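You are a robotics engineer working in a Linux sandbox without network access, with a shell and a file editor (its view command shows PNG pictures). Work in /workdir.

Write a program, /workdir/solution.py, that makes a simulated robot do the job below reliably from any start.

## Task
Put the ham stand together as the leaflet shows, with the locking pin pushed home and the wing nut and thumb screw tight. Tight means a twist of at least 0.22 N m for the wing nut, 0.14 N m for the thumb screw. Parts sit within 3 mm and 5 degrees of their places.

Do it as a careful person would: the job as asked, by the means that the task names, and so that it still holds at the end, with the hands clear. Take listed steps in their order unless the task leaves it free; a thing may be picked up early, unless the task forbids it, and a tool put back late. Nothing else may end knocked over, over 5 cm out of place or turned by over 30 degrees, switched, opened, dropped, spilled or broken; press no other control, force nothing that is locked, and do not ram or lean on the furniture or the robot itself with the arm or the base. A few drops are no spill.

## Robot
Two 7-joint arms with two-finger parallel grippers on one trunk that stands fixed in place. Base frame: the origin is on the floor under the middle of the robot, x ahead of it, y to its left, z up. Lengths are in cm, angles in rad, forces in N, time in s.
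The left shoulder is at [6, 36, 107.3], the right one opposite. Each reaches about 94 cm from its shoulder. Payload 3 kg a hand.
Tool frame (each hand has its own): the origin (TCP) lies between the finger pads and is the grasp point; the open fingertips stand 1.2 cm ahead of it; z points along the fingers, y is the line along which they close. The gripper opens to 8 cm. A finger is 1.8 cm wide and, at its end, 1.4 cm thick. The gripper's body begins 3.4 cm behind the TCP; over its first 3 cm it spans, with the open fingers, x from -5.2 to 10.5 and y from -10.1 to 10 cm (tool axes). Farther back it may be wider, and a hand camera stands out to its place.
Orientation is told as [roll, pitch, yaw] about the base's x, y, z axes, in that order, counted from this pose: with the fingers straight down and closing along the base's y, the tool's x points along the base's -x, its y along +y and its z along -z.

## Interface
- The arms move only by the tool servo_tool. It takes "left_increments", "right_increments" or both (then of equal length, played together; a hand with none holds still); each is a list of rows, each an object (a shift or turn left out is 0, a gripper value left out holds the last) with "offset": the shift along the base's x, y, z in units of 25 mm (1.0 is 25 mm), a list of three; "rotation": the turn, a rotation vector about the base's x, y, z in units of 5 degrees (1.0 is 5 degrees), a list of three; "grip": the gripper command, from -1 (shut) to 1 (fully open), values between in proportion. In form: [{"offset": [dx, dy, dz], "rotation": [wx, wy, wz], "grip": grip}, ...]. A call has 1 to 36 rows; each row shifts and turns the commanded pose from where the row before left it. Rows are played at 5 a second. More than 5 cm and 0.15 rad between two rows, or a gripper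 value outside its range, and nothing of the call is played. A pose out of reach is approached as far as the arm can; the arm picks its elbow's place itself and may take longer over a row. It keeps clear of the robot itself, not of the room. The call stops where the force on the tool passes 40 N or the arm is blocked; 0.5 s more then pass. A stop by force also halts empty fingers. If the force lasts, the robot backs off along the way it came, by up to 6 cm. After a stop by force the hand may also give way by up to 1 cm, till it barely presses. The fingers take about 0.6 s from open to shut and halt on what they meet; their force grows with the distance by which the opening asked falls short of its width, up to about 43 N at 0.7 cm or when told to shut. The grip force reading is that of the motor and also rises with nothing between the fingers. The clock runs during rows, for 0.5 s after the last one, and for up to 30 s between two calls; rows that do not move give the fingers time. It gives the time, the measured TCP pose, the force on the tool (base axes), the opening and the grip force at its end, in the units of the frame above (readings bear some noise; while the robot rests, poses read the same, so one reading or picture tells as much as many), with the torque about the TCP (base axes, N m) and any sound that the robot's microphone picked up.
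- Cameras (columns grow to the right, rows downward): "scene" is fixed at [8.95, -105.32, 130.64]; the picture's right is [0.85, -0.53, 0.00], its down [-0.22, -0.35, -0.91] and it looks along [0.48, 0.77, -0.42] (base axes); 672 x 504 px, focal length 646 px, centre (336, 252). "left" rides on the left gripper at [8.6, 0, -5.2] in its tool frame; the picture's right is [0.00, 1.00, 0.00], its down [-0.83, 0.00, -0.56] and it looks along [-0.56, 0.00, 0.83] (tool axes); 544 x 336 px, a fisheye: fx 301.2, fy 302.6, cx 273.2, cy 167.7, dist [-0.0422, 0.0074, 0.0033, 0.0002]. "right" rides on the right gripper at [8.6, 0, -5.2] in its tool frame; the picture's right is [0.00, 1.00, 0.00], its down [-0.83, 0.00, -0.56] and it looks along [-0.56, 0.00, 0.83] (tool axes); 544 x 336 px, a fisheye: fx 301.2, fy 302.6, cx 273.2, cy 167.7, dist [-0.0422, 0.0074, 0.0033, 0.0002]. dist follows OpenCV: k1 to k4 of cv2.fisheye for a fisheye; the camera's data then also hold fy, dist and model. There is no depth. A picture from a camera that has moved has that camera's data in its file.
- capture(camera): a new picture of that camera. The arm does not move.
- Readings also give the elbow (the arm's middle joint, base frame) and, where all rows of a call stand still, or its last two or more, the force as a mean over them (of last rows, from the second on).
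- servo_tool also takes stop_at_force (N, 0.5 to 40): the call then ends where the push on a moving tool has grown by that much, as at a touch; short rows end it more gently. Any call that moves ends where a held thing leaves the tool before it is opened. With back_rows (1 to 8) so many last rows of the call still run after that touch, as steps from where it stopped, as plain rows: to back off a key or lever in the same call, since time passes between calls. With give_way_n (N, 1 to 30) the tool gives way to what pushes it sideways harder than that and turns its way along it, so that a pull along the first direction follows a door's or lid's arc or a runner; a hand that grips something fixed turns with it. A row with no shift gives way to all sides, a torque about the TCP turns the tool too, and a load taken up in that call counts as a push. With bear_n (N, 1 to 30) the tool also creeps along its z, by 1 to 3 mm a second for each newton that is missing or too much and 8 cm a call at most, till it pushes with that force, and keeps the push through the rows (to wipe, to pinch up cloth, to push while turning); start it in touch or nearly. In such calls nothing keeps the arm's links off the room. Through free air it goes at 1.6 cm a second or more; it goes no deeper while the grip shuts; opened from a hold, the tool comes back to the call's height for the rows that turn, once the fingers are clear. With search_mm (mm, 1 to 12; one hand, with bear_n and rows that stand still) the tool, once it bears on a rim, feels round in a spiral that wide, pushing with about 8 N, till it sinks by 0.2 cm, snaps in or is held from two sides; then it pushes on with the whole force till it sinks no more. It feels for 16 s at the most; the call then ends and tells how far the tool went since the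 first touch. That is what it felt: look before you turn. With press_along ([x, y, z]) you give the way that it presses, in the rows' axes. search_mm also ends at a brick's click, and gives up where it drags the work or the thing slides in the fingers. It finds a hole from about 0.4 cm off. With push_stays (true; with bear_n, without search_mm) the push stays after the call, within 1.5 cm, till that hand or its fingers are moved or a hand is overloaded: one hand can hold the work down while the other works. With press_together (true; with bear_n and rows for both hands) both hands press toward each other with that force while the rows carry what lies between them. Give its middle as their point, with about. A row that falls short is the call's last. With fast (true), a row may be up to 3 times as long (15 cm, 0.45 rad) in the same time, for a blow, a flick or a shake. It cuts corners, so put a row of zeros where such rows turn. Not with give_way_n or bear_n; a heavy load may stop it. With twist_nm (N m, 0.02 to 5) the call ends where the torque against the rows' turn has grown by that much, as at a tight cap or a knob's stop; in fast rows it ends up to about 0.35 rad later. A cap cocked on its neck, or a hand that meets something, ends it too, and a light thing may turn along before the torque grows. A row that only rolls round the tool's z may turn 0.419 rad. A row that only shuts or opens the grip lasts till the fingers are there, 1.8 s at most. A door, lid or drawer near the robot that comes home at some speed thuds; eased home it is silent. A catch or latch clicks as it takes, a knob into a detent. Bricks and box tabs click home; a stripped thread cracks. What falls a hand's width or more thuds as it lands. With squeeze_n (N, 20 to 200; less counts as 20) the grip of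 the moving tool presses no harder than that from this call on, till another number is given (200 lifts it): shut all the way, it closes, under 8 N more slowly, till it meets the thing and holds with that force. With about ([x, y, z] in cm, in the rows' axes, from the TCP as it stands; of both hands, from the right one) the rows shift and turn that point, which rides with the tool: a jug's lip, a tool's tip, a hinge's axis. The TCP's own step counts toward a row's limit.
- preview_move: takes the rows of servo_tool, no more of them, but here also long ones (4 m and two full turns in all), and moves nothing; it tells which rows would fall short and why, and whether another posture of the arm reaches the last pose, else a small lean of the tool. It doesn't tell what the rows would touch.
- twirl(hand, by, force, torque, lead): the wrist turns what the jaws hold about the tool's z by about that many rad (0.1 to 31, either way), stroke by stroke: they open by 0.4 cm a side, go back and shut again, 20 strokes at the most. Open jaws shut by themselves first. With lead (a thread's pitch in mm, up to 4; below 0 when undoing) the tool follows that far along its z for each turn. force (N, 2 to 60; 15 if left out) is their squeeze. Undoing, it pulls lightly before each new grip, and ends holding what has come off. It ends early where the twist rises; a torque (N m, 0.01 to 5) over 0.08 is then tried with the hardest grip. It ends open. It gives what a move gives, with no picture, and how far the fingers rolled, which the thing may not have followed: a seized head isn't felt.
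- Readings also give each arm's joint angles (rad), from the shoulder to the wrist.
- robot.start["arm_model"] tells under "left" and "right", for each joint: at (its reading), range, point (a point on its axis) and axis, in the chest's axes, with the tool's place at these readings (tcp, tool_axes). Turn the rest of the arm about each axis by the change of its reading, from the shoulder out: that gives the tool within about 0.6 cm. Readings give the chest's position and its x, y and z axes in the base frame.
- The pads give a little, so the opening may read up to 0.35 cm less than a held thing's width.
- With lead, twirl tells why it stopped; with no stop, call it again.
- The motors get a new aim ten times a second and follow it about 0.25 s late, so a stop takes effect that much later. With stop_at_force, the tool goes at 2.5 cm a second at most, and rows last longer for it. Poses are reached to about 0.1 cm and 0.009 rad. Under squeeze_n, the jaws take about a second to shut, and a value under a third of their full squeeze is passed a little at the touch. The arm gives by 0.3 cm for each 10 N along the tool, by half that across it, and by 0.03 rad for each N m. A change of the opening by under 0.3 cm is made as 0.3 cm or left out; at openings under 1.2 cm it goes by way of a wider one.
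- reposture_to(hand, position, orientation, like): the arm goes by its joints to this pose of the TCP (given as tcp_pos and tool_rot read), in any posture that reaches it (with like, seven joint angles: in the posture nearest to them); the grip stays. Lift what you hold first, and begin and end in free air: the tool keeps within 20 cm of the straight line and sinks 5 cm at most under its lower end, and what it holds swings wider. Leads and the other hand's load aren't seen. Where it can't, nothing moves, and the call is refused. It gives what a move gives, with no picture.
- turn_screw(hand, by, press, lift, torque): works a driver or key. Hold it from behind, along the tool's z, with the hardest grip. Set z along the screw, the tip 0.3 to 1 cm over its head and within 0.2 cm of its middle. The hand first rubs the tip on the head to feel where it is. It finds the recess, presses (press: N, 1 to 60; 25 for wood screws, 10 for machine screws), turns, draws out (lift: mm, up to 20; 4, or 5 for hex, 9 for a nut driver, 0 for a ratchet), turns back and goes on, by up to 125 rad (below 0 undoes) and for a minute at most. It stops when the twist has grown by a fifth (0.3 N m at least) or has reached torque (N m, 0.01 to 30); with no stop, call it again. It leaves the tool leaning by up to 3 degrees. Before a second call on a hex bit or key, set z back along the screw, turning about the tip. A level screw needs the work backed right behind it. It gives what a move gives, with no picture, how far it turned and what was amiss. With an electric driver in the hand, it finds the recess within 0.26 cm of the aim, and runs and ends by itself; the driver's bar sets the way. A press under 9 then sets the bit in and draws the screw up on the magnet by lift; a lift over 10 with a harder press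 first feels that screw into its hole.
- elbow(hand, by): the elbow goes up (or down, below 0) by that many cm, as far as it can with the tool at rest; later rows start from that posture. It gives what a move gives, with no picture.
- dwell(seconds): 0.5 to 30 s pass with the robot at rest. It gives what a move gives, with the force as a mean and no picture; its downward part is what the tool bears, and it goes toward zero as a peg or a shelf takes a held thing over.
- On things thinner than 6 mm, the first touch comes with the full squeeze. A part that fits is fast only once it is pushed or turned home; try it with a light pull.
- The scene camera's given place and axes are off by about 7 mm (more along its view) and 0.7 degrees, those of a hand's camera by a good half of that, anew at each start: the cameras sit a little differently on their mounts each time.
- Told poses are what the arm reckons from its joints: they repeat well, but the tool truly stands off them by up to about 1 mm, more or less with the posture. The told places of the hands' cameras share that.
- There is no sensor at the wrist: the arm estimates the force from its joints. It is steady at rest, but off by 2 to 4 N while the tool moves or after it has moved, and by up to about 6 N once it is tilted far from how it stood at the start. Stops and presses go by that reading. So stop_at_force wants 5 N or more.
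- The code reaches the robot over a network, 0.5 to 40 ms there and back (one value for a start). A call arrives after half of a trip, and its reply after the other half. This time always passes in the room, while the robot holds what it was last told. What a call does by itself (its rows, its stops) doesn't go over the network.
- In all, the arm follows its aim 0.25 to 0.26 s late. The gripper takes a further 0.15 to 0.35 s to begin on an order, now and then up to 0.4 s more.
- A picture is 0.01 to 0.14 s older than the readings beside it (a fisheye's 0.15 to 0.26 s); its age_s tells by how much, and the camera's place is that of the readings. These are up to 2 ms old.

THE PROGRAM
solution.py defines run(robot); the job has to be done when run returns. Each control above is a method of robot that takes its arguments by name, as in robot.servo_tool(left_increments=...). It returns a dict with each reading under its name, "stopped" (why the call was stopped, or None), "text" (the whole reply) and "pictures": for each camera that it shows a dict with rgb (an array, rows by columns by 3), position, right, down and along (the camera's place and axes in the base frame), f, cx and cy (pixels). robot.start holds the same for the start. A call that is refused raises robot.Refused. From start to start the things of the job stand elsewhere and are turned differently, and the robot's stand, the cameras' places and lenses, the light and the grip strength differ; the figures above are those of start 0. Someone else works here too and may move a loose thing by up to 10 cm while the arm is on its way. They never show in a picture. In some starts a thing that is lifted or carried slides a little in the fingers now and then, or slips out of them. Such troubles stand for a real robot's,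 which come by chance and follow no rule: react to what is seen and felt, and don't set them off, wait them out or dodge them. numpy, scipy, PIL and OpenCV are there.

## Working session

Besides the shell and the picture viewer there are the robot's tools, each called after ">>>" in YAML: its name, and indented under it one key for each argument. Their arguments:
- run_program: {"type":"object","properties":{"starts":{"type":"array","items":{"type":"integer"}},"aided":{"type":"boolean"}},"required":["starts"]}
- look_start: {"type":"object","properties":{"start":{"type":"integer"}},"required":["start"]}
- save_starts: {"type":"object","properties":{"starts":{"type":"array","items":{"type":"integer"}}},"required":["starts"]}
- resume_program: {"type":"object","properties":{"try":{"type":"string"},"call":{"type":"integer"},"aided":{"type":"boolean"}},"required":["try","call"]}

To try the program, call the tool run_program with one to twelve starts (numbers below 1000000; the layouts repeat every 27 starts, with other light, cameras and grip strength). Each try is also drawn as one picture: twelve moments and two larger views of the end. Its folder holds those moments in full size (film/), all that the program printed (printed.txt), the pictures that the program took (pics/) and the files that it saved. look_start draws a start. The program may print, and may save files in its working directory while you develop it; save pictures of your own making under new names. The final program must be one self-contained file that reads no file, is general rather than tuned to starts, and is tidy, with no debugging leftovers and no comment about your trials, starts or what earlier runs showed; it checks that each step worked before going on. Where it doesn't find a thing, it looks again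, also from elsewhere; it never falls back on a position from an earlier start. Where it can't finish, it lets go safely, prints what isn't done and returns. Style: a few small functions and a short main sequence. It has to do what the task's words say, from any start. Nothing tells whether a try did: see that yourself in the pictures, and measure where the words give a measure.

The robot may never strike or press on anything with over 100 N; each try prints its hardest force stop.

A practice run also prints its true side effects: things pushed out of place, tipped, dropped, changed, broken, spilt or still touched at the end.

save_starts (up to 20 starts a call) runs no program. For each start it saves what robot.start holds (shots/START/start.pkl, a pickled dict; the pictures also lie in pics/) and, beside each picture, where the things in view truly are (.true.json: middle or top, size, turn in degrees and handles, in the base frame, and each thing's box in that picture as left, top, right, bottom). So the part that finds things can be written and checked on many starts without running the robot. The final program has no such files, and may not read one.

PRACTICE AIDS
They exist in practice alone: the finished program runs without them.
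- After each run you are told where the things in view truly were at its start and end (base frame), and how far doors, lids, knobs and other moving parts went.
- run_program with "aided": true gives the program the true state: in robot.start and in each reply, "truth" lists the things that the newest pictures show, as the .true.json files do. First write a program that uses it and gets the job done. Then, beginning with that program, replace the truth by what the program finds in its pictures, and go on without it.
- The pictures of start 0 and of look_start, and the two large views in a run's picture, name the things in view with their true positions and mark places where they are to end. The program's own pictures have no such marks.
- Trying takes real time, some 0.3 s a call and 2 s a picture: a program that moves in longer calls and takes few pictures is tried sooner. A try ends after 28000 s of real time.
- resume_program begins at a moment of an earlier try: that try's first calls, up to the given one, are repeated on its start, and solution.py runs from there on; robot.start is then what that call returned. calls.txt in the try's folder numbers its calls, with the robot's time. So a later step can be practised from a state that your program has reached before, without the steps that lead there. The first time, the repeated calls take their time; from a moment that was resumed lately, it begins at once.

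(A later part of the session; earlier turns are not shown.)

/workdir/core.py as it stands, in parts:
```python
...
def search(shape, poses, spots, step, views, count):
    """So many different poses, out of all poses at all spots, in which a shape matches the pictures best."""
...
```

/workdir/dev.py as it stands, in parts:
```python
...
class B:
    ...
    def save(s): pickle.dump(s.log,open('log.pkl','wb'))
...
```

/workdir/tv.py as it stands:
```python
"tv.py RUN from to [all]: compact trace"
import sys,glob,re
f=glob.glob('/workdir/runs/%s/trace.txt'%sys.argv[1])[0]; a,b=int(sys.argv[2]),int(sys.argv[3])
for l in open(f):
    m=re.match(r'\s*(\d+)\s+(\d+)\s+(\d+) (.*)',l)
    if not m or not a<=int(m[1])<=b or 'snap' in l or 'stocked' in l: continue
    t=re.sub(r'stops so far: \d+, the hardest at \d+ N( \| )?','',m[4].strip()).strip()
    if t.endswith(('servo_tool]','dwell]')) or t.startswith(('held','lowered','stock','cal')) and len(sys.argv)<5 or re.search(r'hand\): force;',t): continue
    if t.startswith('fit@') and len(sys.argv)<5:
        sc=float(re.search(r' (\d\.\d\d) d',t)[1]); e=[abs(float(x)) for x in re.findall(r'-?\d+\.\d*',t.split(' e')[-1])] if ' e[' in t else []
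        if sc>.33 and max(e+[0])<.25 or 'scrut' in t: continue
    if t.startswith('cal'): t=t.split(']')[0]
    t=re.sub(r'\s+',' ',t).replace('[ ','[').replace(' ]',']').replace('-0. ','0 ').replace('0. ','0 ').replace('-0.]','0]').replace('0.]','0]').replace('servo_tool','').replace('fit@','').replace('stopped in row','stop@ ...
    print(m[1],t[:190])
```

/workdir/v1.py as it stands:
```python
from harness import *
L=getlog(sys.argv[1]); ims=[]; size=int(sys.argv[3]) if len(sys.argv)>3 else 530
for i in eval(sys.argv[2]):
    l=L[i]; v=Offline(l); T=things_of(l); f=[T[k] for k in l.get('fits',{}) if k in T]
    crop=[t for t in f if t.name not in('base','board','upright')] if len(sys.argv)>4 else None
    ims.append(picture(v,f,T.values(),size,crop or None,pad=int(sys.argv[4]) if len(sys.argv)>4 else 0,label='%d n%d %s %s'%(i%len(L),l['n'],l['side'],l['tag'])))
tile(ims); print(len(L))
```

>>> run_program:
  starts: [110,118,111,114]
  aided: true

```text
start 110: the program ran to its end; ended at 1097 s after 525 calls; force stops 0; side effects: none; picture: runs/034_start110/film.png
truly, at the start (base frame, cm): ham stand base middle [67.2, -17.8, 83.5], turned 92.0 degrees; upright arm middle [77.9, 29.6, 92.4], turned 104.0 degrees; locking pin middle [60.7, 17.0, 83.2], turned -90.0 degrees; cradle block middle [76.4, 17.5, 83.6], turned -90.0 degrees; cradle block middle [76.4, 9.5, 83.6], turned -90.0 degrees; steel spike middle [69.5, 7.5, 82.9], turned -90.0 degrees; drip dish middle [58.7, 32.5, 82.4], turned -90.0 degrees; hoof collar middle [67.0, 26.5, 85.3], turned -90.0 degrees; brass washer middle [58.5, 11.2, 82.4], turned -90.0 degrees; wing nut middle [52.9, 11.0, 81.1], turned -179.0 degrees; thumb screw middle [63.0, 7.5, 82.5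], turned -90.0 degrees; coffee pot middle [64.0, 53.0, 90.0], turned -40.0 degrees; ham stand parts board middle [66.5, 22.0, 81.7], turned -90.0 degrees; ball of churro dough middle [85.8, -29.7, 82.2], turned 180.0 degrees
truly, at the end (base frame, cm): ham stand base middle [59.4, -16.3, 83.5], turned 83.0 degrees; locking pin middle [63.0, 29.0, 82.4], turned -90.0 degrees; cradle block middle [56.4, -3.4, 84.3], turned -97.0 degrees; cradle block middle [65.5, -4.4, 84.3], turned 83.0 degrees; steel spike middle [60.9, -3.9, 83.5], turned -7.0 degrees; drip dish middle [59.4, -16.3, 83.3], turned -97.0 degrees; hoof collar middle [67.0, 26.5, 85.3], turned -90.0 degrees; brass washer middle [58.5, 11.2, 82.4], turned -90.0 degrees; wing nut middle [52.8, 11.0, 81.1], turned -179.0 degrees; thumb screw middle [63.0, 7.5, 82.5], turned -90.0 degrees; ham stand parts board middle [66.5, 22.0, 81.7], turned -90.0 degrees; coffee pot middle [64.0, 53.0, 90.0], turned -40.0 degrees; ripe tomato middle [84.7, 13.0, 82.4], turned -150.0 degrees; ripe tomato middle [90.1, 20.2, 82.5], turned -120.0 degrees; clay dish on the table middle [90.0, 31.0, 81.8], turned 180.0 degrees; vitamin tablet middle [80.0, 54.0, 80.3], turned -155.0 degrees
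305 Trouble: the left arm finds no place to look from
328 Trouble: the right arm falls short
388 Trouble: the left arm finds no place to look from
495 Trouble: the left arm finds no place to look from
514 Trouble: the right arm falls short
516 Trouble: the left arm finds no free way
518 Trouble: the left arm finds no free way
520 Trouble: the left arm finds no free way
525 Not done: pin, collar, washer, wing nut, thumb screw
525 clock 1097 real 1342

start 118: the program ran to its end; ended at 3417 s after 1631 calls; force stops 0; side effects: none; picture: runs/034_start118/film.png
truly, at the start (base frame, cm): ham stand base middle [72.8, -15.0, 83.5], turned -91.0 degrees; upright arm middle [80.0, 37.1, 92.4], turned -90.0 degrees; locking pin middle [65.7, 22.0, 83.2], turned -90.0 degrees; cradle block middle [81.4, 22.5, 83.6], turned -90.0 degrees; cradle block middle [81.4, 14.5, 83.6], turned -90.0 degrees; steel spike middle [74.5, 12.5, 82.9], turned -90.0 degrees; drip dish middle [63.7, 37.5, 82.4], turned -90.0 degrees; hoof collar middle [72.0, 31.5, 85.3], turned -90.0 degrees; brass washer middle [63.5, 16.2, 82.4], turned -90.0 degrees; wing nut middle [63.0, 27.5, 82.5], turned 0.0 degrees; thumb screw middle [58.0, 7.9, 81.5], turned -147.0 degrees; coffee pot middle [69.0, 58.0, 90.0], turned -40.0 degrees; ham stand parts board middle [71.5, 27.0, 81.7], turned -90.0 degrees; ball of churro dough middle [90.8, -24.7, 82.2], turned 180.0 degrees; ball of churro dough middle [98.0, -24.8, 82.3], turned -180.0 degrees; small clay dish middle [95.0, -5.0, 81.8], turned 180.0 degrees
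truly, at the end (base frame, cm): ham stand base middle [72.9, -15.2, 83.5], turned -92.0 degrees; upright arm middle [73.3, -4.0, 92.0], turned -93.0 degrees; locking pin middle [70.9, -1.6, 85.2], turned -93.0 degrees; cradle block middle [76.9, -27.9, 84.3], turned 87.0 degrees; cradle block middle [67.8, -27.5, 84.3], turned -92.0 degrees; steel spike middle [72.4, -27.7, 83.5], turned 82.0 degrees; drip dish middle [72.9, -15.2, 83.3], turned 87.0 degrees; hoof collar middle [73.3, -4.0, 104.9], turned -93.0 degrees; brass washer middle [73.5, -1.1, 101.7], turned 13.0 degrees; wing nut middle [73.4, -1.1, 103.0], turned 22.0 degrees; thumb screw middle [73.1, -7.1, 108.6], turned 114.0 degrees; coffee pot middle [69.0, 58.0, 90.0], turned -40.0 degrees; leaflet middle [69.5, -58.3, 93.3], turned -89.0 degrees
truly, parts that move: churro maker crank turns from 0 (shut) to 360 (open) degrees: 0 at the start, 0 to 0 on the way, 0 at the end; monday lid of the morning pill box turns from 0 (shut) to 110 (open) degrees: -0 at the start, -0 to -0 on the way, -0 at the end
171 Trouble: the second block does not go down
325 Trouble: the second block is not in sight
426 Trouble: there is no way to grasp the second block and carry it to its place
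514 Trouble: there is no way to grasp the second block and carry it to its place
1147 Trouble: the wing nut does not get tight
1360 Trouble: the wing nut does not get tight
1631 The ham stand is together.
1631 clock 3417 real 4353

start 111: the program ran to its end; ended at 2932 s after 1488 calls; force stops 0; side effects: none; picture: runs/034_start111/film.png
truly, at the start (base frame, cm): ham stand base middle [72.8, -27.6, 83.5], turned -90.0 degrees; upright arm middle [80.0, 22.1, 92.4], turned -90.0 degrees; locking pin middle [65.7, 7.0, 83.2], turned -90.0 degrees; cradle block middle [81.4, 7.5, 83.6], turned -90.0 degrees; cradle block middle [81.4, -0.5, 83.6], turned -90.0 degrees; steel spike middle [74.5, -2.5, 82.9], turned -90.0 degrees; drip dish middle [63.7, 22.5, 82.4], turned -90.0 degrees; hoof collar middle [72.0, 16.5, 85.3], turned -90.0 degrees; brass washer middle [63.5, 1.2, 82.4], turned -90.0 degrees; wing nut middle [58.1, -0.4, 81.1], turned 17.0 degrees; thumb screw middle [68.0, -2.5, 82.5], turned -90.0 degrees; coffee pot middle [69.0, 43.0, 90.0], turned -40.0 degrees; ham stand parts board middle [71.5, 12.0, 81.7], turned -90.0 degrees
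truly, at the end (base frame, cm): ham stand base middle [73.4, -27.5, 83.5], turned -90.0 degrees; upright arm middle [73.5, -16.4, 92.0], turned -90.0 degrees; locking pin middle [71.0, -14.0, 85.2], turned -90.0 degrees; cradle block middle [77.9, -40.0, 84.3], turned 90.0 degrees; cradle block middle [68.7, -40.0, 84.3], turned -90.0 degrees; steel spike middle [73.3, -40.0, 83.5], turned 120.0 degrees; drip dish middle [73.3, -27.6, 83.3], turned -91.0 degrees; hoof collar middle [73.4, -16.3, 104.9], turned -92.0 degrees; brass washer middle [73.5, -13.4, 101.7], turned 175.0 degrees; wing nut middle [73.5, -13.4, 103.0], turned 4.0 degrees; thumb screw middle [69.9, -3.2, 82.5], turned -82.0 degrees; coffee pot middle [69.0, 43.0, 90.0], turned -40.0 degrees
truly, parts that move: churro maker crank turns from 0 (shut) to 360 (open) degrees: 0 at the start, 0 to 0 on the way, 0 at the end
209 Trouble: the second block does not go down
608 Trouble: there is no way to grasp the wing nut and carry it to its place
687 Trouble: there is no way to grasp the wing nut and carry it to its place
721 Trouble: the board and the base are not clear in the pictures
1035 Trouble: the wing nut does not get tight
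1244 Trouble: the wing nut does not get tight
1278 Trouble: the board and the base are not clear in the pictures
1485 Trouble: the wing nut does not get tight
1488 Not done: wing nut, thumb screw
1488 clock 2932 real 4096

start 114: the program ran to its end; ended at 3989 s after 2386 calls; force stops 1, the hardest at 40 N; side effects: none; picture: runs/034_start114/film.png
truly, at the start (base frame, cm): ham stand base middle [71.8, -23.0, 83.5], turned -94.0 degrees; upright arm middle [96.8, 28.9, 85.2], turned 82.0 degrees; locking pin middle [65.7, 12.0, 83.2], turned -90.0 degrees; cradle block middle [81.4, 12.5, 83.6], turned -90.0 degrees; cradle block middle [81.4, 4.5, 83.6], turned -90.0 degrees; steel spike middle [74.5, 2.5, 82.9], turned -90.0 degrees; drip dish middle [59.5, 29.1, 82.4], turned -86.0 degrees; hoof collar middle [73.6, 21.8, 85.3], turned 178.0 degrees; brass washer middle [63.5, 6.2, 82.4], turned -90.0 degrees; wing nut middle [73.2, 11.0, 82.1], turned 95.0 degrees; thumb screw middle [68.0, 2.5, 82.5], turned -90.0 degrees; coffee pot middle [69.0, 48.0, 90.0], turned -40.0 degrees; ham stand parts board middle [71.5, 17.0, 81.7], turned -90.0 degrees; vitamin tablet middle [85.0, 49.0, 80.3], turned -155.0 degrees
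truly, at the end (base frame, cm): ham stand base middle [72.0, -23.3, 83.5], turned -95.0 degrees; upright arm middle [73.0, -12.2, 92.0], turned -95.0 degrees; locking pin middle [70.6, -9.6, 85.2], turned -95.0 degrees; cradle block middle [75.6, -36.2, 84.3], turned 85.0 degrees; cradle block middle [66.4, -35.4, 84.3], turned -95.0 degrees; steel spike middle [71.0, -35.8, 83.5], turned 142.0 degrees; drip dish middle [72.0, -23.4, 83.3], turned -95.0 degrees; hoof collar middle [73.0, -12.2, 104.9], turned -92.0 degrees; brass washer middle [73.2, -9.2, 101.7], turned -9.0 degrees; wing nut middle [73.2, -9.2, 103.0], turned 64.0 degrees; thumb screw middle [67.7, 2.8, 82.5], turned -96.0 degrees; coffee pot middle [69.0, 48.0, 90.0], turned -40.0 degrees
truly, parts that move: bread grater crank turns from 0 (shut) to 360 (open) degrees: 0 at the start, 0 to 0 on the way, 0 at the end
382 Trouble: the pin is not in its place
498 Trouble: the washer does not go down
934 Trouble: the wing nut does not get tight
1138 Trouble: the wing nut does not get tight
1352 Trouble: the wing nut does not get tight
1549 Trouble: the wing nut does not get tight
1761 Trouble: the wing nut does not get tight
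1970 Trouble: the wing nut does not get tight
2172 Trouble: the wing nut does not get tight
2383 Trouble: the wing nut does not get tight
2386 Not done: wing nut, thumb screw
2386 clock 3989 real 5460
```

```bash
cd /workdir && python tv.py 034_start114 600 1140 | cut -c1-150 | head -150
```

```text
600 align v120 wing nut 0.20 d[0 0 0] [0 0 0] e[0.7 0.3 0.2]
600 align v120 board 0.30 d[-0.21 0.33 0] [0.1 0 -0.3] e[0.3 0.1 0]
609 pick wing nut right cost 11.7 w3.92 at [0.13 -0.66 1.22] z [-0.19 0.95 0.26] to [60 4. 82.]
623 shut right 3.82 29.3 [2.4, -0.1, 1.6]
638 pick wing nut right cost 18.7 w1.62 at [0.25 -0.92 0.8] z [-0.26 0.97 0] to [61. 17. 82.]
652 shut right 1.51 28.8 [0.1, 1.6, 4.2]
667 pick wing nut right cost 9.9 w3.92 at [-0.14 -0.69 1.4] z [0.2 0.98 0] to [74. -9. 102.]
677 shut right 3.81 28.6 [0.9, -0.4, 0.3]
683 align v135 upright 0.33 d[0 0.13 0] [-0.3 -0.2 0.1] e[-0.1 0.2 0.1]
693 bear right 5 [0.05 0.05 -0.65] [-0.1 0.2 0] [[1.6, -0.5, 4.1]] [0.89 0.04 0.26]
697 inspected [0.89 0.09 1.05]
703 stroke 60 of 60 w3.86 [1.0, 0.6, 0.8] 0.06 [(-21.0, 103.8)]
705 stroke 60 of 60 w1.53 [2.7, -1.0, 1.0] 0.13 [(-85.0, 103.8)]
707 stroke 60 of 60 w1.48 [1.8, 0.3, 1.9] -0.04 [(-140.0, 103.7)]
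709 stroke 60 of 60 w3.85 [1.1, -1.2, 0.3] 0.13 [(160.0, 103.7)]
711 stroke 60 of 60 w1.53 [0.1, -0.9, 0.2] 0.07 [(95.0, 103.7)]
713 stroke 60 of 60 w1.48 [2.4, -0.1, 1.5] 0.02 [(40.0, 103.7)]
715 stroke 60 of 60 w3.85 [0.7, -0.4, 0.2] -0.01 [(-20.0, 103.6)]
717 stroke 60 of 60 w1.53 [0.3, 0.7, 0.4] 0.23 [(-86.0, 103.6)]
719 stroke 60 of 60 w1.48 [-0.2, -0.2, 0.5] 0.01 [(-140.0, 103.6)]
721 stroke 60 of 60 w3.85 [1.5, 0.0, 1.2] -0.07 [(160.0, 103.6)]
723 stroke 60 of 60 w1.53 [1.0, 0.3, 0.8] 0.09 [(95.0, 103.6)]
725 stroke 60 of 60 w1.48 [1.8, 0.1, 2.0] 0.06 [(40.0, 103.6)]
727 stroke 60 of 60 w3.85 [0.8, 0.0, 2.0] 0.11 [(-20.0, 103.5)]
729 stroke 60 of 60 w1.51 [1.2, 0.6, 0.8] 0.17 [(-86.0, 103.5)]
731 stroke 60 of 60 w1.48 [2.1, 0.7, 2.7] 0.06 [(-140.0, 103.5)]
733 stroke 60 of 60 w3.85 [1.0, -0.5, -1.0] 0.01 [(160.0, 103.5)]
735 stroke 60 of 60 w1.53 [1.9, -1.1, 0.5] 0.12 [(94.0, 103.4)]
737 stroke 60 of 60 w1.48 [0.0, -0.1, 0.3] 0.04 [(40.0, 103.4)]
739 stroke 60 of 60 w3.85 [0.6, 1.0, 1.3] 0.06 [(-20.0, 103.4)]
741 stroke 61 of 60 w1.51 [1.7, -0.3, 0.1] 0.18 [(-87.0, 103.4)]
743 stroke 60 of 60 w1.48 [1.1, 0.2, 1.8] 0.1 [(-140.0, 103.4)]
745 stroke 60 of 60 w3.85 [-0.7, -0.3, -1.3] 0.11 [(160.0, 103.3)]
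747 stroke 60 of 60 w1.53 [0.2, 0.2, 0.4] 0.06 [(95.0, 103.3)]
749 stroke 60 of 60 w1.47 [2.2, 0.1, 2.1] -0.02 [(40.0, 103.3)]
751 stroke 60 of 60 w3.85 [1.3, -0.6, -0.4] 0.02 [(-20.0, 103.3)]
753 stroke 60 of 60 w1.51 [1.8, 0.9, -0.3] 0.08 [(-88.0, 103.3)]
755 stroke 60 of 60 w1.50 [1.9, -0.1, -0.7] 0.06 [(-140.0, 103.2)]
757 stroke 60 of 60 w3.85 [0.9, -0.2, 0.9] 0.05 [(161.0, 103.2)]
759 stroke 60 of 60 w1.52 [1.7, 0.6, 0.0] 0.01 [(94.0, 103.2)]
761 stroke 60 of 60 w1.48 [0.8, 0.6, 0.7] 0.04 [(40.0, 103.2)]
763 stroke 60 of 60 w3.85 [1.2, -0.8, 0.0] 0.07 [(-20.0, 103.1)]
765 stroke 60 of 60 w1.55 [1.7, -0.1, 0.6] 0.12 [(-86.0, 103.1)]
767 stroke 60 of 60 w1.44 [2.6, 0.8, 3.4] 0.05 [(-140.0, 103.1)]
769 stroke 60 of 60 w3.86 [0.7, -0.5, 0.9] 0.14 [(160.0, 103.1)]
771 stroke 60 of 60 w1.53 [2.2, -0.6, 0.4] -0.03 [(94.0, 103.1)]
773 stroke 60 of 60 w1.48 [1.5, -1.3, 1.5] 0.12 [(42.0, 103.0)]
775 [775 ] stop@ 8 (right hand): the held thing left the tool; 
775 stroke 45 of 60 w1.52 [2.6, 0.1, 0.7] -0.01 [(51.0, 103.0)]
780 inspected [0.14 0.02 0.85]
786 wring left tilt 16 heading 231 [(51.0, 103.0)]
790 twist 4 0.08 5.45 [(51.0, 103.0)]
791 shut left 3.87 28.9 [-0.6, 0.7, 0.5]
794 twist 2 0.08 3.87 [(47.0, 103.0)]
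797 twist 2 0.04 3.87 [(43.0, 103.0)]
800 twist 2 0.15 3.87 [(39.0, 103.0)]
803 twist 2 0.03 3.87 [(35.0, 103.0)]
806 twist 2 0.14 3.87 [(31.0, 103.0)]
809 twist 2 0.22 3.87 [(30.0, 103.0)]
812 twist 2 0.1 3.86 [(29.0, 103.0)]
815 twist 2 0.12 3.85 [(29.0, 103.0)]
815 wrung False [(29.0, 103.0)]
819 inspected [0.22 0.27 0.51]
825 wring right tilt 0 heading 30 [(29.0, 103.0)]
829 twist 4 0.14 5.42 [(29.0, 103.0)]
830 shut right 3.87 29.3 [1.1, -0.5, 0.7]
833 twist 2 0.41 3.87 [(27.0, 103.0)]
836 twist 2 0.41 3.87 [(26.0, 103.0)]
839 twist 2 0.26 3.86 [(26.0, 103.0)]
842 twist 2 0.24 3.83 [(26.0, 103.0)]
845 twist 2 0.16 3.8 [(26.0, 103.0)]
848 twist 2 0.16 3.73 [(26.0, 103.0)]
851 twist 2 -0.04 3.59 [(28.0, 103.0)]
852 [852 ] stop@ 1 (right hand): the held thing left the tool; 
852 wrung False [(66.0, 103.1)]
856 inspected [0.14 0.02 0.62]
862 wring left tilt 27 heading 249 [(67.0, 103.1)]
866 twist 4 0.21 5.36 [(67.0, 103.1)]
867 shut left 3.87 28.9 [-0.5, -0.8, 1.5]
870 twist 2 0.04 3.87 [(63.0, 103.1)]
873 twist 2 0.02 3.87 [(59.0, 103.1)]
876 twist 2 -0.0 3.87 [(55.0, 103.1)]
879 twist 2 0.15 3.87 [(51.0, 103.1)]
882 twist 2 0.08 3.87 [(47.0, 103.1)]
885 twist 2 0.15 3.87 [(43.0, 103.0)]
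888 twist 2 0.04 3.87 [(39.0, 103.0)]
891 twist 2 -0.08 3.87 [(35.0, 103.0)]
891 wrung False [(35.0, 103.0)]
895 inspected [0.21 0.2 0.92]
901 wring right tilt 0 heading 35 [(35.0, 103.0)]
905 twist 4 0.02 5.41 [(35.0, 103.0)]
906 shut right 3.87 28.8 [1.0, 0.3, -0.5]
909 twist 2 0.1 3.87 [(31.0, 103.0)]
912 twist 2 0.13 3.87 [(27.0, 103.0)]
915 twist 2 0.14 3.87 [(24.0, 103.0)]
918 twist 2 0.25 3.87 [(20.0, 103.0)]
921 twist 2 0.18 3.87 [(17.0, 103.0)]
924 twist 2 0.2 3.86 [(17.0, 103.0)]
927 twist 2 0.18 3.85 [(16.0, 103.0)]
930 twist 2 0.16 3.82 [(16.0, 103.0)]
930 wrung False [(16.0, 103.0)]
934 inspected [0.13 0.04 1.97]
934 Trouble: the wing nut does not get tight
934 at run:1721 work:1712 install:1697 spin_on:1636
977 close wing nut 0.6 [74.1 -9.3 101.9]
983 INSTALL wing nut
989 [989 ] stop@ 3 (right hand): the torque grew by the amount asked; 
989 stroke 3 of 80 w3.76 [1.0, -0.6, 0.0] 0.18 [(12.0, 103.0)]
994 inspected [0.11 0.02 0.74]
999 wring right tilt 0 heading 12 [(12.0, 103.0)]
1003 twist 4 0.18 5.36 [(12.0, 103.0)]
1004 shut right 3.89 28.7 [0.6, 0.1, 0.4]
1007 twist 2 0.36 3.87 [(10.0, 103.0)]
1010 twist 2 0.28 3.87 [(10.0, 103.0)]
1013 twist 2 0.25 3.86 [(9.0, 103.0)]
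1016 twist 2 0.18 3.83 [(9.0, 103.0)]
1019 twist 2 0.11 3.8 [(10.0, 103.1)]
1022 twist 2 -0.04 3.69 [(11.0, 103.1)]
1023 [1023 ] stop@ 1 (right hand): the held thing left the tool; 
1023 wrung False [(19.0, 103.1)]
1027 inspected [0.08 0.02 0.38]
1032 wring right tilt 0 heading 19 [(19.0, 103.0)]
1036 twist 4 0.19 5.4 [(19.0, 103.0)]
1037 shut right 3.87 28.9 [0.0, 0.4, 0.2]
1040 twist 2 0.3 3.87 [(18.0, 103.0)]
1043 twist 2 0.29 3.85 [(18.0, 103.0)]
1046 twist 2 0.29 3.83 [(17.0, 103.0)]
1049 twist 2 0.19 3.81 [(17.0, 103.0)]
1052 twist 2 0.16 3.74 [(17.0, 103.0)]
1055 twist 2 -0.11 2.37 [(33.0, 103.1)]
1058 twist 2 0.0 1.43 [(59.0, 103.1)]
1061 twist 2 0.04 1.43 [(55.0, 103.1)]
1061 wrung False [(55.0, 103.1)]
1065 inspected [0.02 0.05 0.3]
1071 wring left tilt 17 heading 236 [(55.0, 103.0)]
1075 twist 4 0.06 5.37 [(55.0, 103.0)]
1076 shut left 3.87 29.4 [-0.3, -0.3, 1.1]
1079 twist 2 0.15 3.87 [(51.0, 103.0)]
1082 twist 2 0.1 3.87 [(47.0, 103.0)]
1085 twist 2 0.14 3.87 [(43.0, 103.0)]
1088 twist 2 0.04 3.87 [(39.0, 103.0)]
1091 twist 2 0.12 3.87 [(35.0, 103.0)]
1094 twist 2 0.17 3.87 [(31.0, 103.0)]
1097 twist 2 0.24 3.87 [(27.0, 103.0)]
1100 twist 2 0.14 3.87 [(23.0, 103.0)]
1100 wrung False [(23.0, 103.0)]
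1104 inspected [0.16 0.15 1.83]
1110 wring right tilt 1 heading 21 [(23.0, 103.0)]
1114 twist 4 0.08 5.43 [(23.0, 103.0)]
1115 shut right 3.87 29.8 [0.9, 1.2, 2.4]
```

```bash
cd /workdir && cat > w1.py <<'E'
"w1.py RUN: one line for each wring"
import sys,glob,re
for run in sys.argv[1:]:
  f=glob.glob('/workdir/runs/%s/trace.txt'%run)[0]; print(run); cur=None
  for l in open(f):
    t=l[15:].strip() if l[:4].strip().isdigit() else l
    t=re.sub(r'^\s*\d+\s+\d+\s+\d+\s+','',l).strip(); n=l.split()[0] if l.split() else ''
    if t.startswith('wring'): cur=n+' '+t[6:].replace('heading','h').replace('tilt','t')+' '; idle=None
    elif cur and t.startswith('twist'):
        p=t.split(); 
        if p[1]=='4': idle=float(p[2])
        else: cur+=' %.2f/%s'%(float(p[2])-idle,re.search(r'\((-?\d+)',t)[1] if '(' in t else '')
    elif cur and t.startswith('shut'): cur+='w'+t.split()[2]
    elif cur and t.startswith('wrung'): print(cur,t[5:]); cur=None
    elif 'Trouble' in t: print(n,t)
E
python w1.py 034_start118 034_start111 | cut -c1-200; python w1.py 034_start114 | cut -c1-200 | sed -n 12,26p
```

```text
034_start118
171 Trouble: the second block does not go down
325 Trouble: the second block is not in sight
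426 Trouble: there is no way to grasp the second block and carry it to its place
514 Trouble: there is no way to grasp the second block and carry it to its place
997 right t 0 h 33 [(32.0, 103.1)] w3.86 -0.03/29 0.07/26 0.24/24 0.21/24 -0.16/24 -0.14/24 -0.04/24 -0.23/24  False [(24.0, 103.0)]
1035 right t 0 h 26 [(25.0, 103.0)] w3.86 0.04/23 0.24/23 0.13/23 0.18/22 0.12/22 0.00/22 -0.34/23 -0.18/30  False [(30.0, 103.1)]
1076 right t 0 h 38 [(31.0, 103.0)] w3.85 0.13/28 0.28/26 0.33/25 0.13/24 0.22/24 0.46/23 0.04/23 -0.06/23  False [(23.0, 103.0)]
1114 right t 0 h 24 [(23.0, 103.0)] w3.86 -0.01/23 0.27/23 0.18/22 0.12/22 0.15/22 0.05/23 -0.16/24 -0.16/57  False [(57.0, 103.0)]
1147 Trouble: the wing nut does not get tight
1215 left t 17 h 121 [(80.0, 103.1)] w1.54 -0.12/50 0.09/46 0.10/43 0.10/39 0.19/36 0.12/33 0.12/31 0.44/28  False [(28.0, 103.1)]
1254 right t 0 h 28 [(28.0, 103.0)] w3.86 0.30/27 -0.05/26 0.20/26 0.15/26 -0.02/26 0.00/26  False [(64.0, 103.1)]
1288 left t 33 h 252 [(63.0, 103.0)] w3.88 0.07/59 0.10/55 -0.12/52 -0.16/48 0.02/43 0.02/40 0.22/36 0.15/32  False [(32.0, 103.0)]
1327 right t 0 h 31 [(32.0, 103.0)] w3.86 0.13/28 0.42/25 0.32/24 0.14/24 0.30/23 -0.07/23 0.08/23 -0.06/24  False [(24.0, 103.0)]
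1360 Trouble: the wing nut does not get tight
1427 right t 0 h 23 [(23.0, 103.0)] w3.86 0.43/22 0.47/22  True [(22.0, 103.0)]
1575 right t 1 h -60 [(118.0, 108.6)] w2.84 0.32/114 0.41/114  True [(114.0, 108.6)]
034_start111
209 Trouble: the second block does not go down
608 Trouble: there is no way to grasp the wing nut and carry it to its place
687 Trouble: there is no way to grasp the wing nut and carry it to its place
721 Trouble: the board and the base are not clear in the pictures
888 right t 0 h 12 [(11.0, 103.0)] w3.86 0.19/7 0.14/3 0.19/1 0.23/1 0.29/0 0.25/0 0.15/0 0.05/0  False [(0.0, 103.0)]
926 right t 12 h 1 [(0.0, 103.0)] w3.86 0.32/-1 0.23/-2 0.27/-2 0.29/-2 0.23/-2 -0.01/-2 -0.13/0 -0.06/38  False [(38.0, 103.1)]
964 right t 0 h 38 [(38.0, 103.0)] w3.86 0.01/34 0.03/30 0.10/26 0.06/22 0.03/19 0.04/14 0.20/11 0.18/7  False [(7.0, 103.0)]
1002 right t 12 h 8 [(7.0, 103.0)] w3.86 0.27/3 0.30/1 0.32/0 0.30/0 0.22/-1 0.09/-1 0.04/-1 -0.12/1  False [(1.0, 103.0)]
1035 Trouble: the wing nut does not get tight
1102 right t 12 h -9 [(-9.0, 103.0)] w3.82 0.46/-10 0.30/-10 0.23/-10 0.38/-10 0.16/-10 0.08/-10  False [(-5.0, 103.1)]
1135 right t 0 h -5 [(-5.0, 103.0)] w3.86 0.18/-6 0.16/-7 0.29/-7 0.20/-7 0.06/-7 -0.23/-4 -0.05/-4 -0.18/-4  False [(-4.0, 103.2)]
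1173 right t 12 h -3 [(-4.0, 103.0)] w3.86 0.31/-5 0.31/-5 0.15/-6 0.18/-6 -0.03/-6 -0.11/-4 -0.17/-4 0.01/35  False [(35.0, 103.1)]
1211 right t 12 h 36 [(35.0, 103.0)] w3.86 0.00/31 0.04/27 -0.04/23 0.08/19 0.03/16 0.05/11 0.03/7 0.25/3  False [(3.0, 103.0)]
1244 Trouble: the wing nut does not get tight
1278 Trouble: the board and the base are not clear in the pictures
1344 right t 12 h -10 [(-10.0, 103.0)] w3.86 0.44/-11 0.36/-11 0.36/-12 0.32/-12 0.11/-11 -0.28/-10  False [(-6.0, 103.2)]
1377 right t 0 h -6 [(-6.0, 103.0)] w3.86 0.44/-8 0.25/-8 0.28/-9 0.16/-9 -0.03/-9 -0.03/-9 -0.16/-7  False [(1.0, 103.1)]
1413 right t 1 h 8 [(1.0, 103.0)] w3.86 0.16/0 0.29/-2 0.26/-2 0.14/-4 0.12/-4 0.11/-5 0.09/-5 0.01/-5  False [(-5.0, 103.0)]
1451 right t 13 h -3 [(-5.0, 103.0)] w3.86 0.43/-5 0.30/-6 0.20/-6 0.20/-6 0.08/-6 0.06/-6 -0.20/-4  False [(4.0, 103.1)]
1485 Trouble: the wing nut does not get tight
1110 right t 1 h 21 [(23.0, 103.0)] w3.87 0.16/20 0.16/18 0.20/18 0.14/17 0.03/18 -0.04/18  False [(31.0, 103.1)]
1138 Trouble: the wing nut does not get tight
1205 right t 17 h 47 [(46.0, 103.0)] w3.87 0.03/42 0.06/38 0.04/34 0.08/30 0.16/26 0.16/23 0.20/22 0.32/21  False [(21.0, 103.1)]
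1243 right t 0 h 20 [(21.0, 103.0)] w3.87 0.16/18 0.08/18 0.07/18 0.00/18 -0.10/18 -0.12/18 -0.08/61 -0.10/57  False [(57.0, 103.1)]
1281 right t 34 h 66 [(57.0, 103.0)] w3.87 0.02/53 0.04/49 0.00/45 0.02/41 0.07/37 0.10/33 0.02/29 0.07/26  False [(26.0, 103.0)]
1319 right t 0 h 34 [(26.0, 103.0)] w3.87 0.23/22 0.23/20 0.25/19 0.15/19 0.13/18 0.12/17 0.09/17 0.08/17  False [(17.0, 103.0)]
1352 Trouble: the wing nut does not get tight
1417 right t 0 h 13 [(13.0, 103.0)] w3.87 0.17/11 0.18/11 0.14/10 0.04/10 0.01/10  False [(20.0, 103.1)]
1447 right t 0 h 19 [(20.0, 103.0)] w3.87 0.13/18 0.13/18 0.03/18 -0.09/18 -0.13/18 -0.20/18 -0.41/20  False [(47.0, 103.0)]
1483 right t 16 h 49 [(48.0, 103.0)] w3.89 -0.04/44 0.00/40 0.00/35 -0.01/32 -0.01/27 -0.04/24 0.00/21 0.03/20  False [(20.0, 103.0)]
1521 right t 1 h 18 [(20.0, 103.0)] w3.87 0.12/19 0.05/19 0.02/18 -0.06/18 -0.10/19 -0.27/20  False [(83.0, 103.1)]
1549 Trouble: the wing nut does not get tight
1618 left t 17 h 233 [(52.0, 103.0)] w3.87 0.07/48 -0.01/45 -0.11/40 0.00/37 0.05/32 -0.08/29 -0.01/25 -0.01/22  False [(22.0, 103.0)]
1657 right t 1 h 21 [(22.0, 103.0)] w3.87 0.17/21 0.15/21 0.17/21 0.06/21 0.03/21  False [(66.0, 103.1)]
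1689 left t 18 h 249 [(66.0, 103.1)] w3.87 0.04/62 0.06/58 0.08/54 0.02/50 0.04/46 0.16/42 0.12/38 0.05/34  False [(34.0, 103.0)]
```

```bash
cd /workdir && python tv.py 034_start118 60 180 all | cut -c1-170; echo; python tv.py 034_start111 120 215 all | cut -c1-170
```

```text
61 scrutinize v18 wing nut 0.60 d[-0.01 0.01 0.15] [0.2 0 0.1] e[0 0 0.1]
61 close wing nut 0.6 [63. 27.5 81.5]
70 scrutinize v21 dish 0.49 d[0.02 0.08 -0.05] [-1.1 5.3 -0.3] e[0 0 0]
70 close dish 0.49 [63.7 37.5 81.4]
77 cal [0.6 0.57 0.63 0.59 0.54 0.6 0.61 0.6 0.58 0.54 0.59 0.5 
77 INSTALL first block
77 pick first block left cost 9.2 w6.00 at [0 -0.88 3.98] z [0 0.71 -0.71] to [68. -27. 83.]
82 check v24 first block 0.67 d[0.02 0.04 -0.01] [0 -0.1 0.3] e[0 0 0]
88 shut left 6.01 33.6 [0.3, -1.0, 1.4]
91 pick v25 first block 0.72 d[-0.06 0 -0.05] [-0.5 0.1 0.1] e[0 0 0]
91 held 6.01 tilt 45
94 align v26 first block 0.67 d[0 -0.01 -0.06] [0.1 -0.1 0] e[0 0 -0.1]
94 align v26 base 0.67 d[0.04 0.01 -0.02] [0 -0.1 0] e[0 0 0]
97 align v27 first block 0.68 d[0 0 0.01] [-0.1 0 0] e[-0.1 0 -0.1]
97 align v27 base 0.68 d[-0.01 -0.01 -0.01] [0 0 0] e[0 0 0]
104 lowered [0 0 0] [0 0 0]
108 inspect v28 first block 0.68 d[0 0.03 0] [0.1 -0.6 0.1] e[-0.1 0.1 0]
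108 inspect v28 base 0.66 d[-0.03 0.04 0] [0 0 0.1] e[-0.1 0 0]
108 inspected [0 0.03 0.54]
108 INSTALL second block
108 pick second block left cost 7.6 w6.00 at [0 -0.1 2.2] z [0 0 -1.] to [67. 3. 84.]
113 check v29 second block 0.44 d[0.03 0.06 0] [-0.1 -0.1 0.2] e[0.1 0 0]
122 shut left 6.01 33.8 [0.6, -0.3, -0.5]
125 pick v30 second block 0.55 d[0.01 0.01 -0.03] [0 -0.9 -0.1] e[0 0 0]
125 held 6.01 tilt 1
128 align v31 second block 0.63 d[-0.01 -0.01 0.01] [0.1 0.2 -0.2] e[0.1 -0.1 0]
128 align v31 base 0.50 d[0.15 -0.07 0.01] [0 0 -0.1] e[0.1 -0.1 0]
131 align v32 second block 0.64 d[-0.01 0.01 0.02] [0.1 0.1 0.2] e[0 -0.1 0.1]
131 align v32 base 0.46 d[0.02 -0.03 -0.01] [0 0 0] e[0.1 -0.1 0]
137 put_down v33 second block 0.55 d[-0.01 0.02 0.14] [-0.3 -0.3 -0.2] e[0 -0.1 0.1]
137 pick second block right cost 3.6 w6.00 at [0 -0.1 2.2] z [0 0 -1.] to [77. -28. 83.]
142 check v34 second block 0.45 d[-0.22 0.01 -0.01] [0 -0.1 0] e[-0.2 -0.1 0]
152 shut right 6.01 34.3 [0.0, 0.8, 0.6]
155 pick v35 second block 0.49 d[-0.05 -0.03 0.11] [-0.5 -0.8 -0.2] e[-0.1 0 0.1]
155 held 6.01 tilt 0
158 align v36 second block 0.30 d[0 0.01 -0.12] [-0.2 6.4 -0.1] e[0.1 0 0]
158 align v36 base 0.52 d[-0.14 0.08 0.02] [0 0 0.1] e[0 0 0]
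158 align v36 second block 0.33 d[0 0 0] [0 0 0] e[0.1 0 0]
161 align v37 second block 0.27 d[0 0 0] [0 0 0] e[0.1 0 0]
161 align v37 base 0.55 d[-0.01 0.01 0.03] [0 0 -0.1] e[0 0 0]
161 align v37 second block 0.24 d[0 0 0] [0 0 0] e[0.1 0 0]
169 bear right 5 [-0.09 -0.02 -0.56] [0 0.1 -0.4] [[-4.2, 0.4, 4.7]] [0.89 0.23 0.39]
171 Trouble: the second block does not go down
171 at run:1721 work:1712 install:1697 stand_in:1418 lower:1302
174 align v38 second block 0.32 d[-0.12 0.08 -0.09] [-0.1 0.7 0.4] e[-0.3 0.1 0]
174 align v38 base 0.46 d[-0.1 -0.1 0.01] [0 0 0.1] e[-0.1 -0.1 0]
177 align v39 second block 0.37 d[0.01 0 0] [-0.5 -0.9 -0.1] e[-0.4 0 -0.1]
177 align v39 base 0.30 d[0 -0.03 0.01] [0.1 0 0] e[-0.1 -0.1 0]

124 shut right 6.01 40.7 [-0.4, 1.3, 1.2]
127 pick v34 first block 0.53 d[-0.02 0 0.01] [-0.1 2.3 -0.5] e[0 0 0]
127 held 6.01 tilt 30
130 align v35 first block 0.38 d[-0.01 0 -0.02] [-0.1 -0.7 0.1] e[0.1 0 0]
130 align v35 base 0.44 d[-0.05 0.02 -0.01] [0 0 -0.1] e[0 0 0]
133 align v36 first block 0.32 d[0.03 -0.01 0] [0.1 -1.8 -0.2] e[0 0 0.1]
133 align v36 base 0.43 d[0.01 0.02 0] [0 0 0.1] e[0 0 0]
133 align v36 first block 0.30 d[0 0 0] [0 0 0] e[0 0 0.1]
141 bear right 5 [-0.01 -0.04 -0.62] [0.1 0.1 -0.1] [[-0.2, 0.1, 4.3]] [0.04 0.07 0.09]
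141 lowered [0 0 0] [0 0 0]
145 inspect v37 first block 0.43 d[0.03 -0.08 0.02] [0 -0.3 0.4] e[0.1 0 0]
145 inspect v37 base 0.46 d[-0.01 -0.02 0] [0 0 0.1] e[0 0 0]
145 inspected [0.02 0.06 0.41]
145 INSTALL second block
145 pick second block right cost 7.1 w6.00 at [0 -0.3 2.15] z [0 0.5 -0.87] to [67. -10 84.]
150 check v38 second block 0.64 d[-0.02 -0.01 0] [0 0 0] e[0 0 0.1]
160 shut right 6.01 41.0 [-0.1, 2.1, -0.2]
163 pick v39 second block 0.47 d[-0.06 -0.01 0.05] [0 -3.7 0.4] e[-0.1 -0.1 0.1]
163 held 6.01 tilt 31
167 align v40 second block 0.56 d[-0.01 0.03 -0.02] [-0.6 -1.8 0.1] e[0.1 0 0.1]
167 align v40 base 0.55 d[0.11 0.04 0.02] [0 0 -0.1] e[0.1 0.1 0]
170 align v41 second block 0.54 d[0 -0.01 0] [0.1 0.1 0] e[0.1 0 0.1]
170 align v41 base 0.55 d[0 0.01 0] [0 0 -0.1] e[0.1 0.1 0]
176 put_down v42 second block 0.50 d[0.04 -0.08 0.09] [0.3 0.9 0] e[0.1 0 0]
176 pick second block right cost 3.6 w6.00 at [0 -0.4 3.4] z [0 0 -1.] to [78. -40 83.]
180 check v43 second block 0.47 d[0.06 -0.04 0] [0 0 -0.5] e[0.1 0 0]
190 shut right 6.01 40.7 [-1.7, 0.4, 1.2]
193 pick v44 second block 0.33 d[-0.02 0.04 0.05] [3.2 4.8 0.3] e[0.1 -0.1 0]
193 held 6.01 tilt 1
196 align v45 second block 0.33 d[0 0.01 0] [-0.2 0 -0.1] e[0.1 -0.1 0.1]
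196 align v45 base 0.48 d[-0.08 -0.07 -0.02] [0 0 0.1] e[0 0 0]
199 align v46 second block 0.35 d[0.01 0.01 -0.01] [0.1 0 0.1] e[0 0 0.1]
199 align v46 base 0.51 d[-0.03 0.02 0.01] [0 0 0] e[0 0 0]
207 bear right 5 [0.04 -0.01 -0.62] [0 0.1 0] [[-2.9, 0.9, 3.5]] [0.63 0.16 0.14]
209 Trouble: the second block does not go down
209 at run:1721 work:1712 install:1697 stand_in:1418 lower:1302
212 align v47 second block 0.37 d[0.03 0 -0.05] [0.4 1.1 -0.2] e[0.2 0 0]
212 align v47 base 0.47 d[0.13 -0.05 -0.01] [0 0 -0.1] e[0.1 0 0]
215 align v48 second block 0.37 d[-0.01 -0.01 0] [0.1 0.1 0] e[0.1 0 -0.1]
215 align v48 base 0.47 d[0.07 -0.04 0] [0 0 0] e[0.2 -0.1 0]
```

```bash
cd /workdir && OMP_NUM_THREADS=1 python v1.py 034_start118 "[35,36,37]" 520 30 && cp /tmp/a.png /tmp/b.png && OMP_NUM_THREADS=1 python v1.py 034_start111 "[43,44,45]" 520 30 && python -c "
from PIL import Image
a,b=Image.open('/tmp/b.png'),Image.open('/tmp/a.png'); c=Image.new('RGB',(1600,a.height+b.height)); c.paste(a,(0,0)); c.paste(b,(0,a.height)); c.save('/tmp/a.png')"
```

```text
311
258
```

View /tmp/a.png

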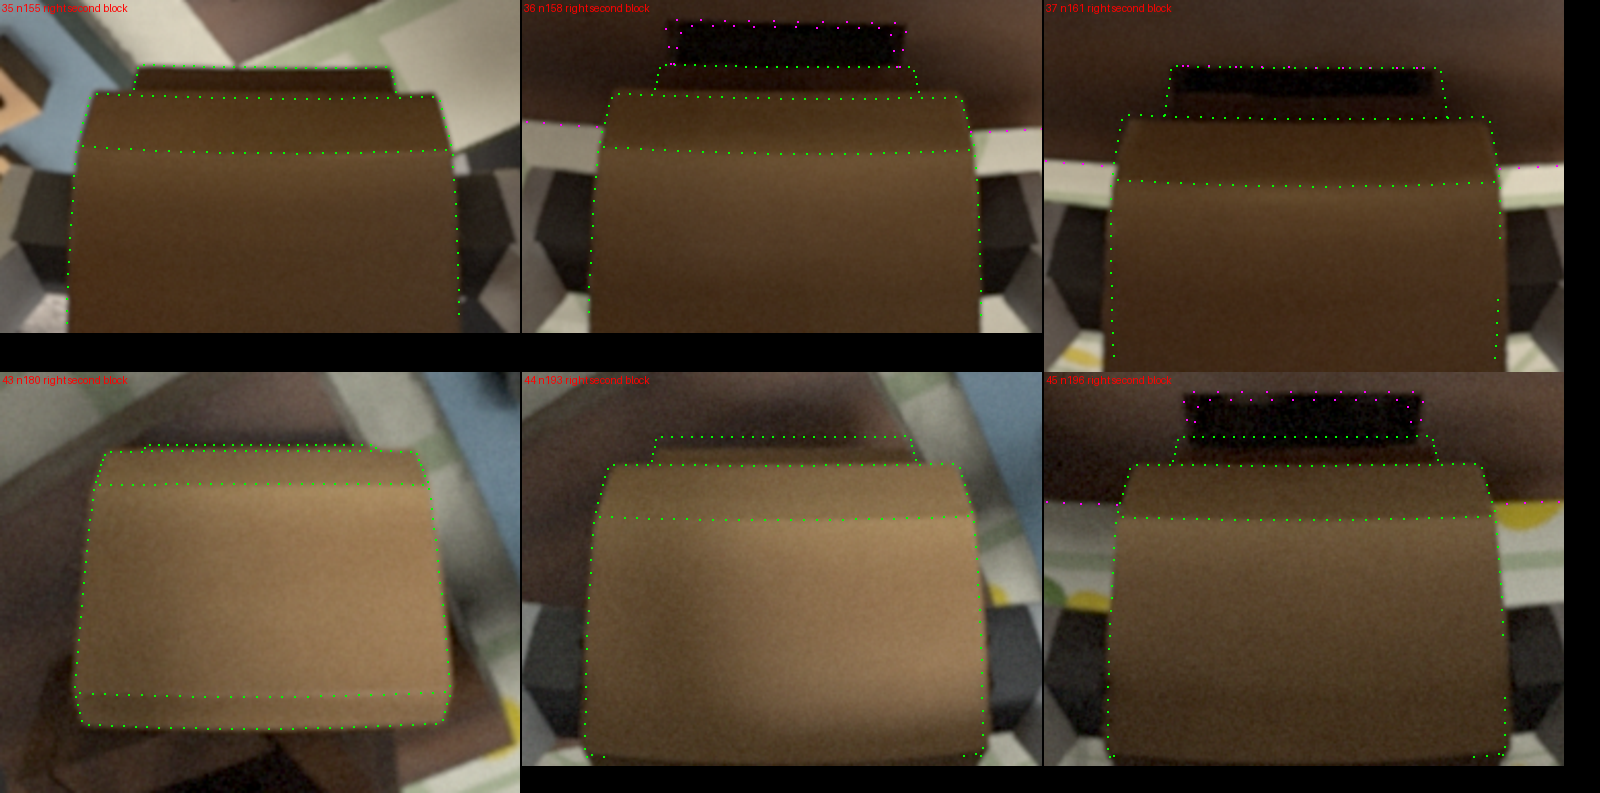

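```bash
cd /workdir && python tv.py 034_start118 171 620 | cut -c1-170 | head -70; echo; python tv.py 034_start114 340 520 | cut -c1-190
```

```text
171 Trouble: the second block does not go down
171 at run:1721 work:1712 install:1697 stand_in:1418 lower:1302
174 align v38 second block 0.32 d[-0.12 0.08 -0.09] [-0.1 0.7 0.4] e[-0.3 0.1 0]
177 align v39 second block 0.37 d[0.01 0 0] [-0.5 -0.9 -0.1] e[-0.4 0 -0.1]
177 align v39 base 0.30 d[0 -0.03 0.01] [0.1 0 0] e[-0.1 -0.1 0]
183 put_down v40 second block 0.16 d[0 0 0] [0 0 0] e[4.2 -2.2 3.5]
194 close second block 0.32 [65.2 5.2 83.9]
204 close second block 0.27 [57.4 -37.9 81.4]
213 close second block 0.23 [56.3 -36.9 80.9]
222 close second block 0.22 [58. -35.4 81.]
231 close second block 0.26 [57.8 -35.4 80.3]
240 close second block 0.26 [55.6 -36.3 82.1]
286 close second block 0.39 [61.7 5. 79.1]
295 close second block 0.35 [64.4 5.1 83.1]
305 close second block 0.24 [96.5 -17.1 85.2]
306 close second block 0 [107.6 6.1 80.3]
315 close second block 0.31 [67.5 57.1 82.7]
325 close second block 0.24 [92.7 -18.9 81.6]
325 Trouble: the second block is not in sight
325 at run:1721 work:1705 take_stock:1190 locate:1159
371 close second block 0.36 [62.1 5.1 80.1]
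381 close second block 0.29 [100.2 -17.5 79.8]
390 close second block 0.4 [106.5 -33.3 80.7]
399 close second block 0.29 [95.5 -38.3 80.9]
409 close second block 0.2 [92.9 -37.6 83.1]
419 close second block 0.25 [91.7 6.7 79.8]
426 INSTALL second block
426 Trouble: there is no way to grasp the second block and carry it to its place
426 at run:1721 work:1712 install:1697 stand_in:1417 offer:1410 fetch:1361 make_room:1349
469 close second block 0.42 [106.4 -33.2 80.8]
470 close second block 0 [115.1 29.9 80.3]
479 close second block 0.23 [98.3 -16.4 80.9]
488 close second block 0.27 [96.4 -41.3 80.9]
497 close second block 0.19 [91.6 -34.2 84.2]
507 close second block 0.24 [93.1 5.5 80.8]
514 INSTALL second block
514 Trouble: there is no way to grasp the second block and carry it to its place
514 at run:1721 work:1712 install:1697 stand_in:1417 offer:1410 fetch:1361 make_room:1349
558 close second block 0.41 [105.6 -31.6 81.2]
568 close second block 0.42 [64.4 5.1 83.]
575 INSTALL second block
575 pick second block right cost 5.4 w6.00 at [0 0.58 1.62] z [0 -0.97 0.26] to [68. -16. 84.]
589 shut right 6.01 33.8 [1.4, 1.5, 0.0]
604 pick second block right cost 6.9 w6.00 at [0 0.58 1.98] z [0 -0.97 -0.26] to [68. 3. 84.]
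617 shut right 5.96 33.9 [-0.5, 1.7, 1.5]

356 shut right 0.75 29.9 [1.4, 0.5, -0.9]
357 bear right 20 [0.05 -0.02 -0.01] [0.1 -0.5 0] [[0.4, -0.6, -0.2], [-0.2, -0.1, 19.8]]
358 bear left 10 [0.36 -0.09 0.02] [0 0.1 -0.1] [[-9.4, -0.4, 0.4], [0.7, 0.0, 19.5]] [4.93 0.19 0.12]
359 bear left 16 [0.38 -0.05 -0.05] [0 0.1 0.1] [[-13.0, 1.8, 0.9], [1.2, 0.1, 18.9]] [4.55 0.2 0.16]
360 bear left 22 [1.02 -0.09 0] [0 0 0] [[-13.2, 2.4, 0.6], [1.2, 0.2, 18.6]] [3.52 0.22 0.16]
361 bear left 22 [0.97 -0.04 0.02] [0 0.1 0.1] [[-13.2, 1.6, 0.7], [0.5, -0.5, 19.0]] [2.55 0.17 0.25]
362 bear left 22 [0.95 -0.05 -0.01] [0 0 0] [[-13.1, 2.0, 0.4], [1.1, -0.3, 19.0]] [1.6 0.15 0.25]
363 bear left 22 [0.95 -0.06 0] [0 -0.1 0] [[-14.7, 2.7, 1.2], [1.2, -0.2, 18.8]] [0.65 0.14 0.2]
364 bear left 22 [0.66 -0.03 -0.01] [0.1 0.1 -0.1] [[-17.0, 5.3, 2.3], [1.9, -0.2, 18.5]] [-0.01 0.14 0.25]
365 bear left 22 [0.06 -0.01 0.01] [0.1 0.2 0.1] [[-22.0, 5.7, 3.6], [1.1, -0.7, 20.2]] [-0.07 0.13 0.45]
366 [366 ] stop@ 6 (left hand): the force on the tool passed its limit at 40 N (the readings are from after the stop); 
366 bear left 28 [0.52 -0.02 -0.01] [0 0.4 -0.3] [[-6.3, 1.2, 3.1], [-1.0, 2.0, 0.9]] [-0.58 0.18 0.84]
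367 bear left 28 [1.15 -0.23 0] [0.1 0.4 -0.4] [[-19.8, 7.5, 6.2], [12.5, -0.2, -0.1]] [-1.74 0.37 1.34]
370 bear right 2 [0.43 -0.22 0.02] [0 -1. -0.2] [[2.4, 0.5, -0.7], [9.0, -0.4, 2.4]]
374 inspect v72 base 0.11 d[0 0 0] [0 0 0] e[-0.9 0.3 0]
382 Trouble: the pin is not in its place
382 at run:1721 work:1712 install:1697 lock:1551 inspect:1397
425 close pin 0.64 [76.3 -10 85.1]
431 INSTALL pin
431 INSTALL collar
431 pick collar left cost 1.4 w2.20 at [3.05 -0.2 7.05] z [0 0.5 -0.87] to [74. -12. 101.]
446 shut left 2.18 29.5 [-0.6, -0.9, 0.8]
467 inspected [0.05 0.06 0.28]
467 INSTALL washer
467 pick washer right cost 5.5 w2.45 at [0 0 0.8] z [0 0 -1.] to [74. -9. 102.]
479 shut right 2.41 29.2 [1.7, 0.7, 0.7]
485 align v97 washer 0.31 d[0.14 0.25 0.08] [14.3 -3.7 1.8] e[0.1 0.4 0]
485 align v97 upright 0.23 d[0 0 0] [0 0 0] e[0 0 0.1]
485 align v97 washer 0.43 d[0.05 0.07 -0.21] [28.6 0 -12.7] e[0.2 0.5 -0.2]
486 [486 ] right hand out of reach, approached as far as the arm can: row 7 (row 7: the arm is stretched; short by 0.1 cm and 0.087 rad)
488 align v98 washer 0.21 d[0 0 0] [0 0 0] e[0.1 0.4 -0.4]
488 align v98 washer 0.30 d[0 0 0] [0 0 0] e[0.1 0.4 -0.4]
489 [489 ] right hand out of reach, approached as far as the arm can: row 1 (row 1: the arm is stretched; short by 0.2 cm and 0.052 rad)
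490 [490 ] right hand out of reach, approached as far as the arm can: row 2 (row 2: the arm is stretched; short by 0.2 cm and 0.052 rad)
492 [492 ] right hand out of reach, approached as far as the arm can: row 1 (row 1: the arm is stretched; short by 0.3 cm and 0.017 rad)
493 [493 ] right hand out of reach, approached as far as the arm can: row 1 (row 1: the arm is stretched; short by 0.4 cm and 0.017 rad)
494 [494 ] right hand out of reach, approached as far as the arm can: row 1 (row 1: the arm is stretched; short by 0.3 cm and 0.017 rad)
496 bear right 5 [-0.02 0.1 -0.16] [0 -0.1 0.1] [[2.2, 1.4, 4.9]] [1.5 0.61 1.85]
498 [498 ] right hand out of reach, approached as far as the arm can: row 5 (row 5: the arm is stretched; short by 0.5 cm and 0.0 rad)
498 Trouble: the washer does not go down
498 at run:1721 work:1712 install:1697 stand_in:1418 lower:1302
511 bear right 5 [0 0.03 -0.01] [0.1 -0.2 0] [[1.4, -0.9, 5.3]] [-18.42 18.8 0.3]
```

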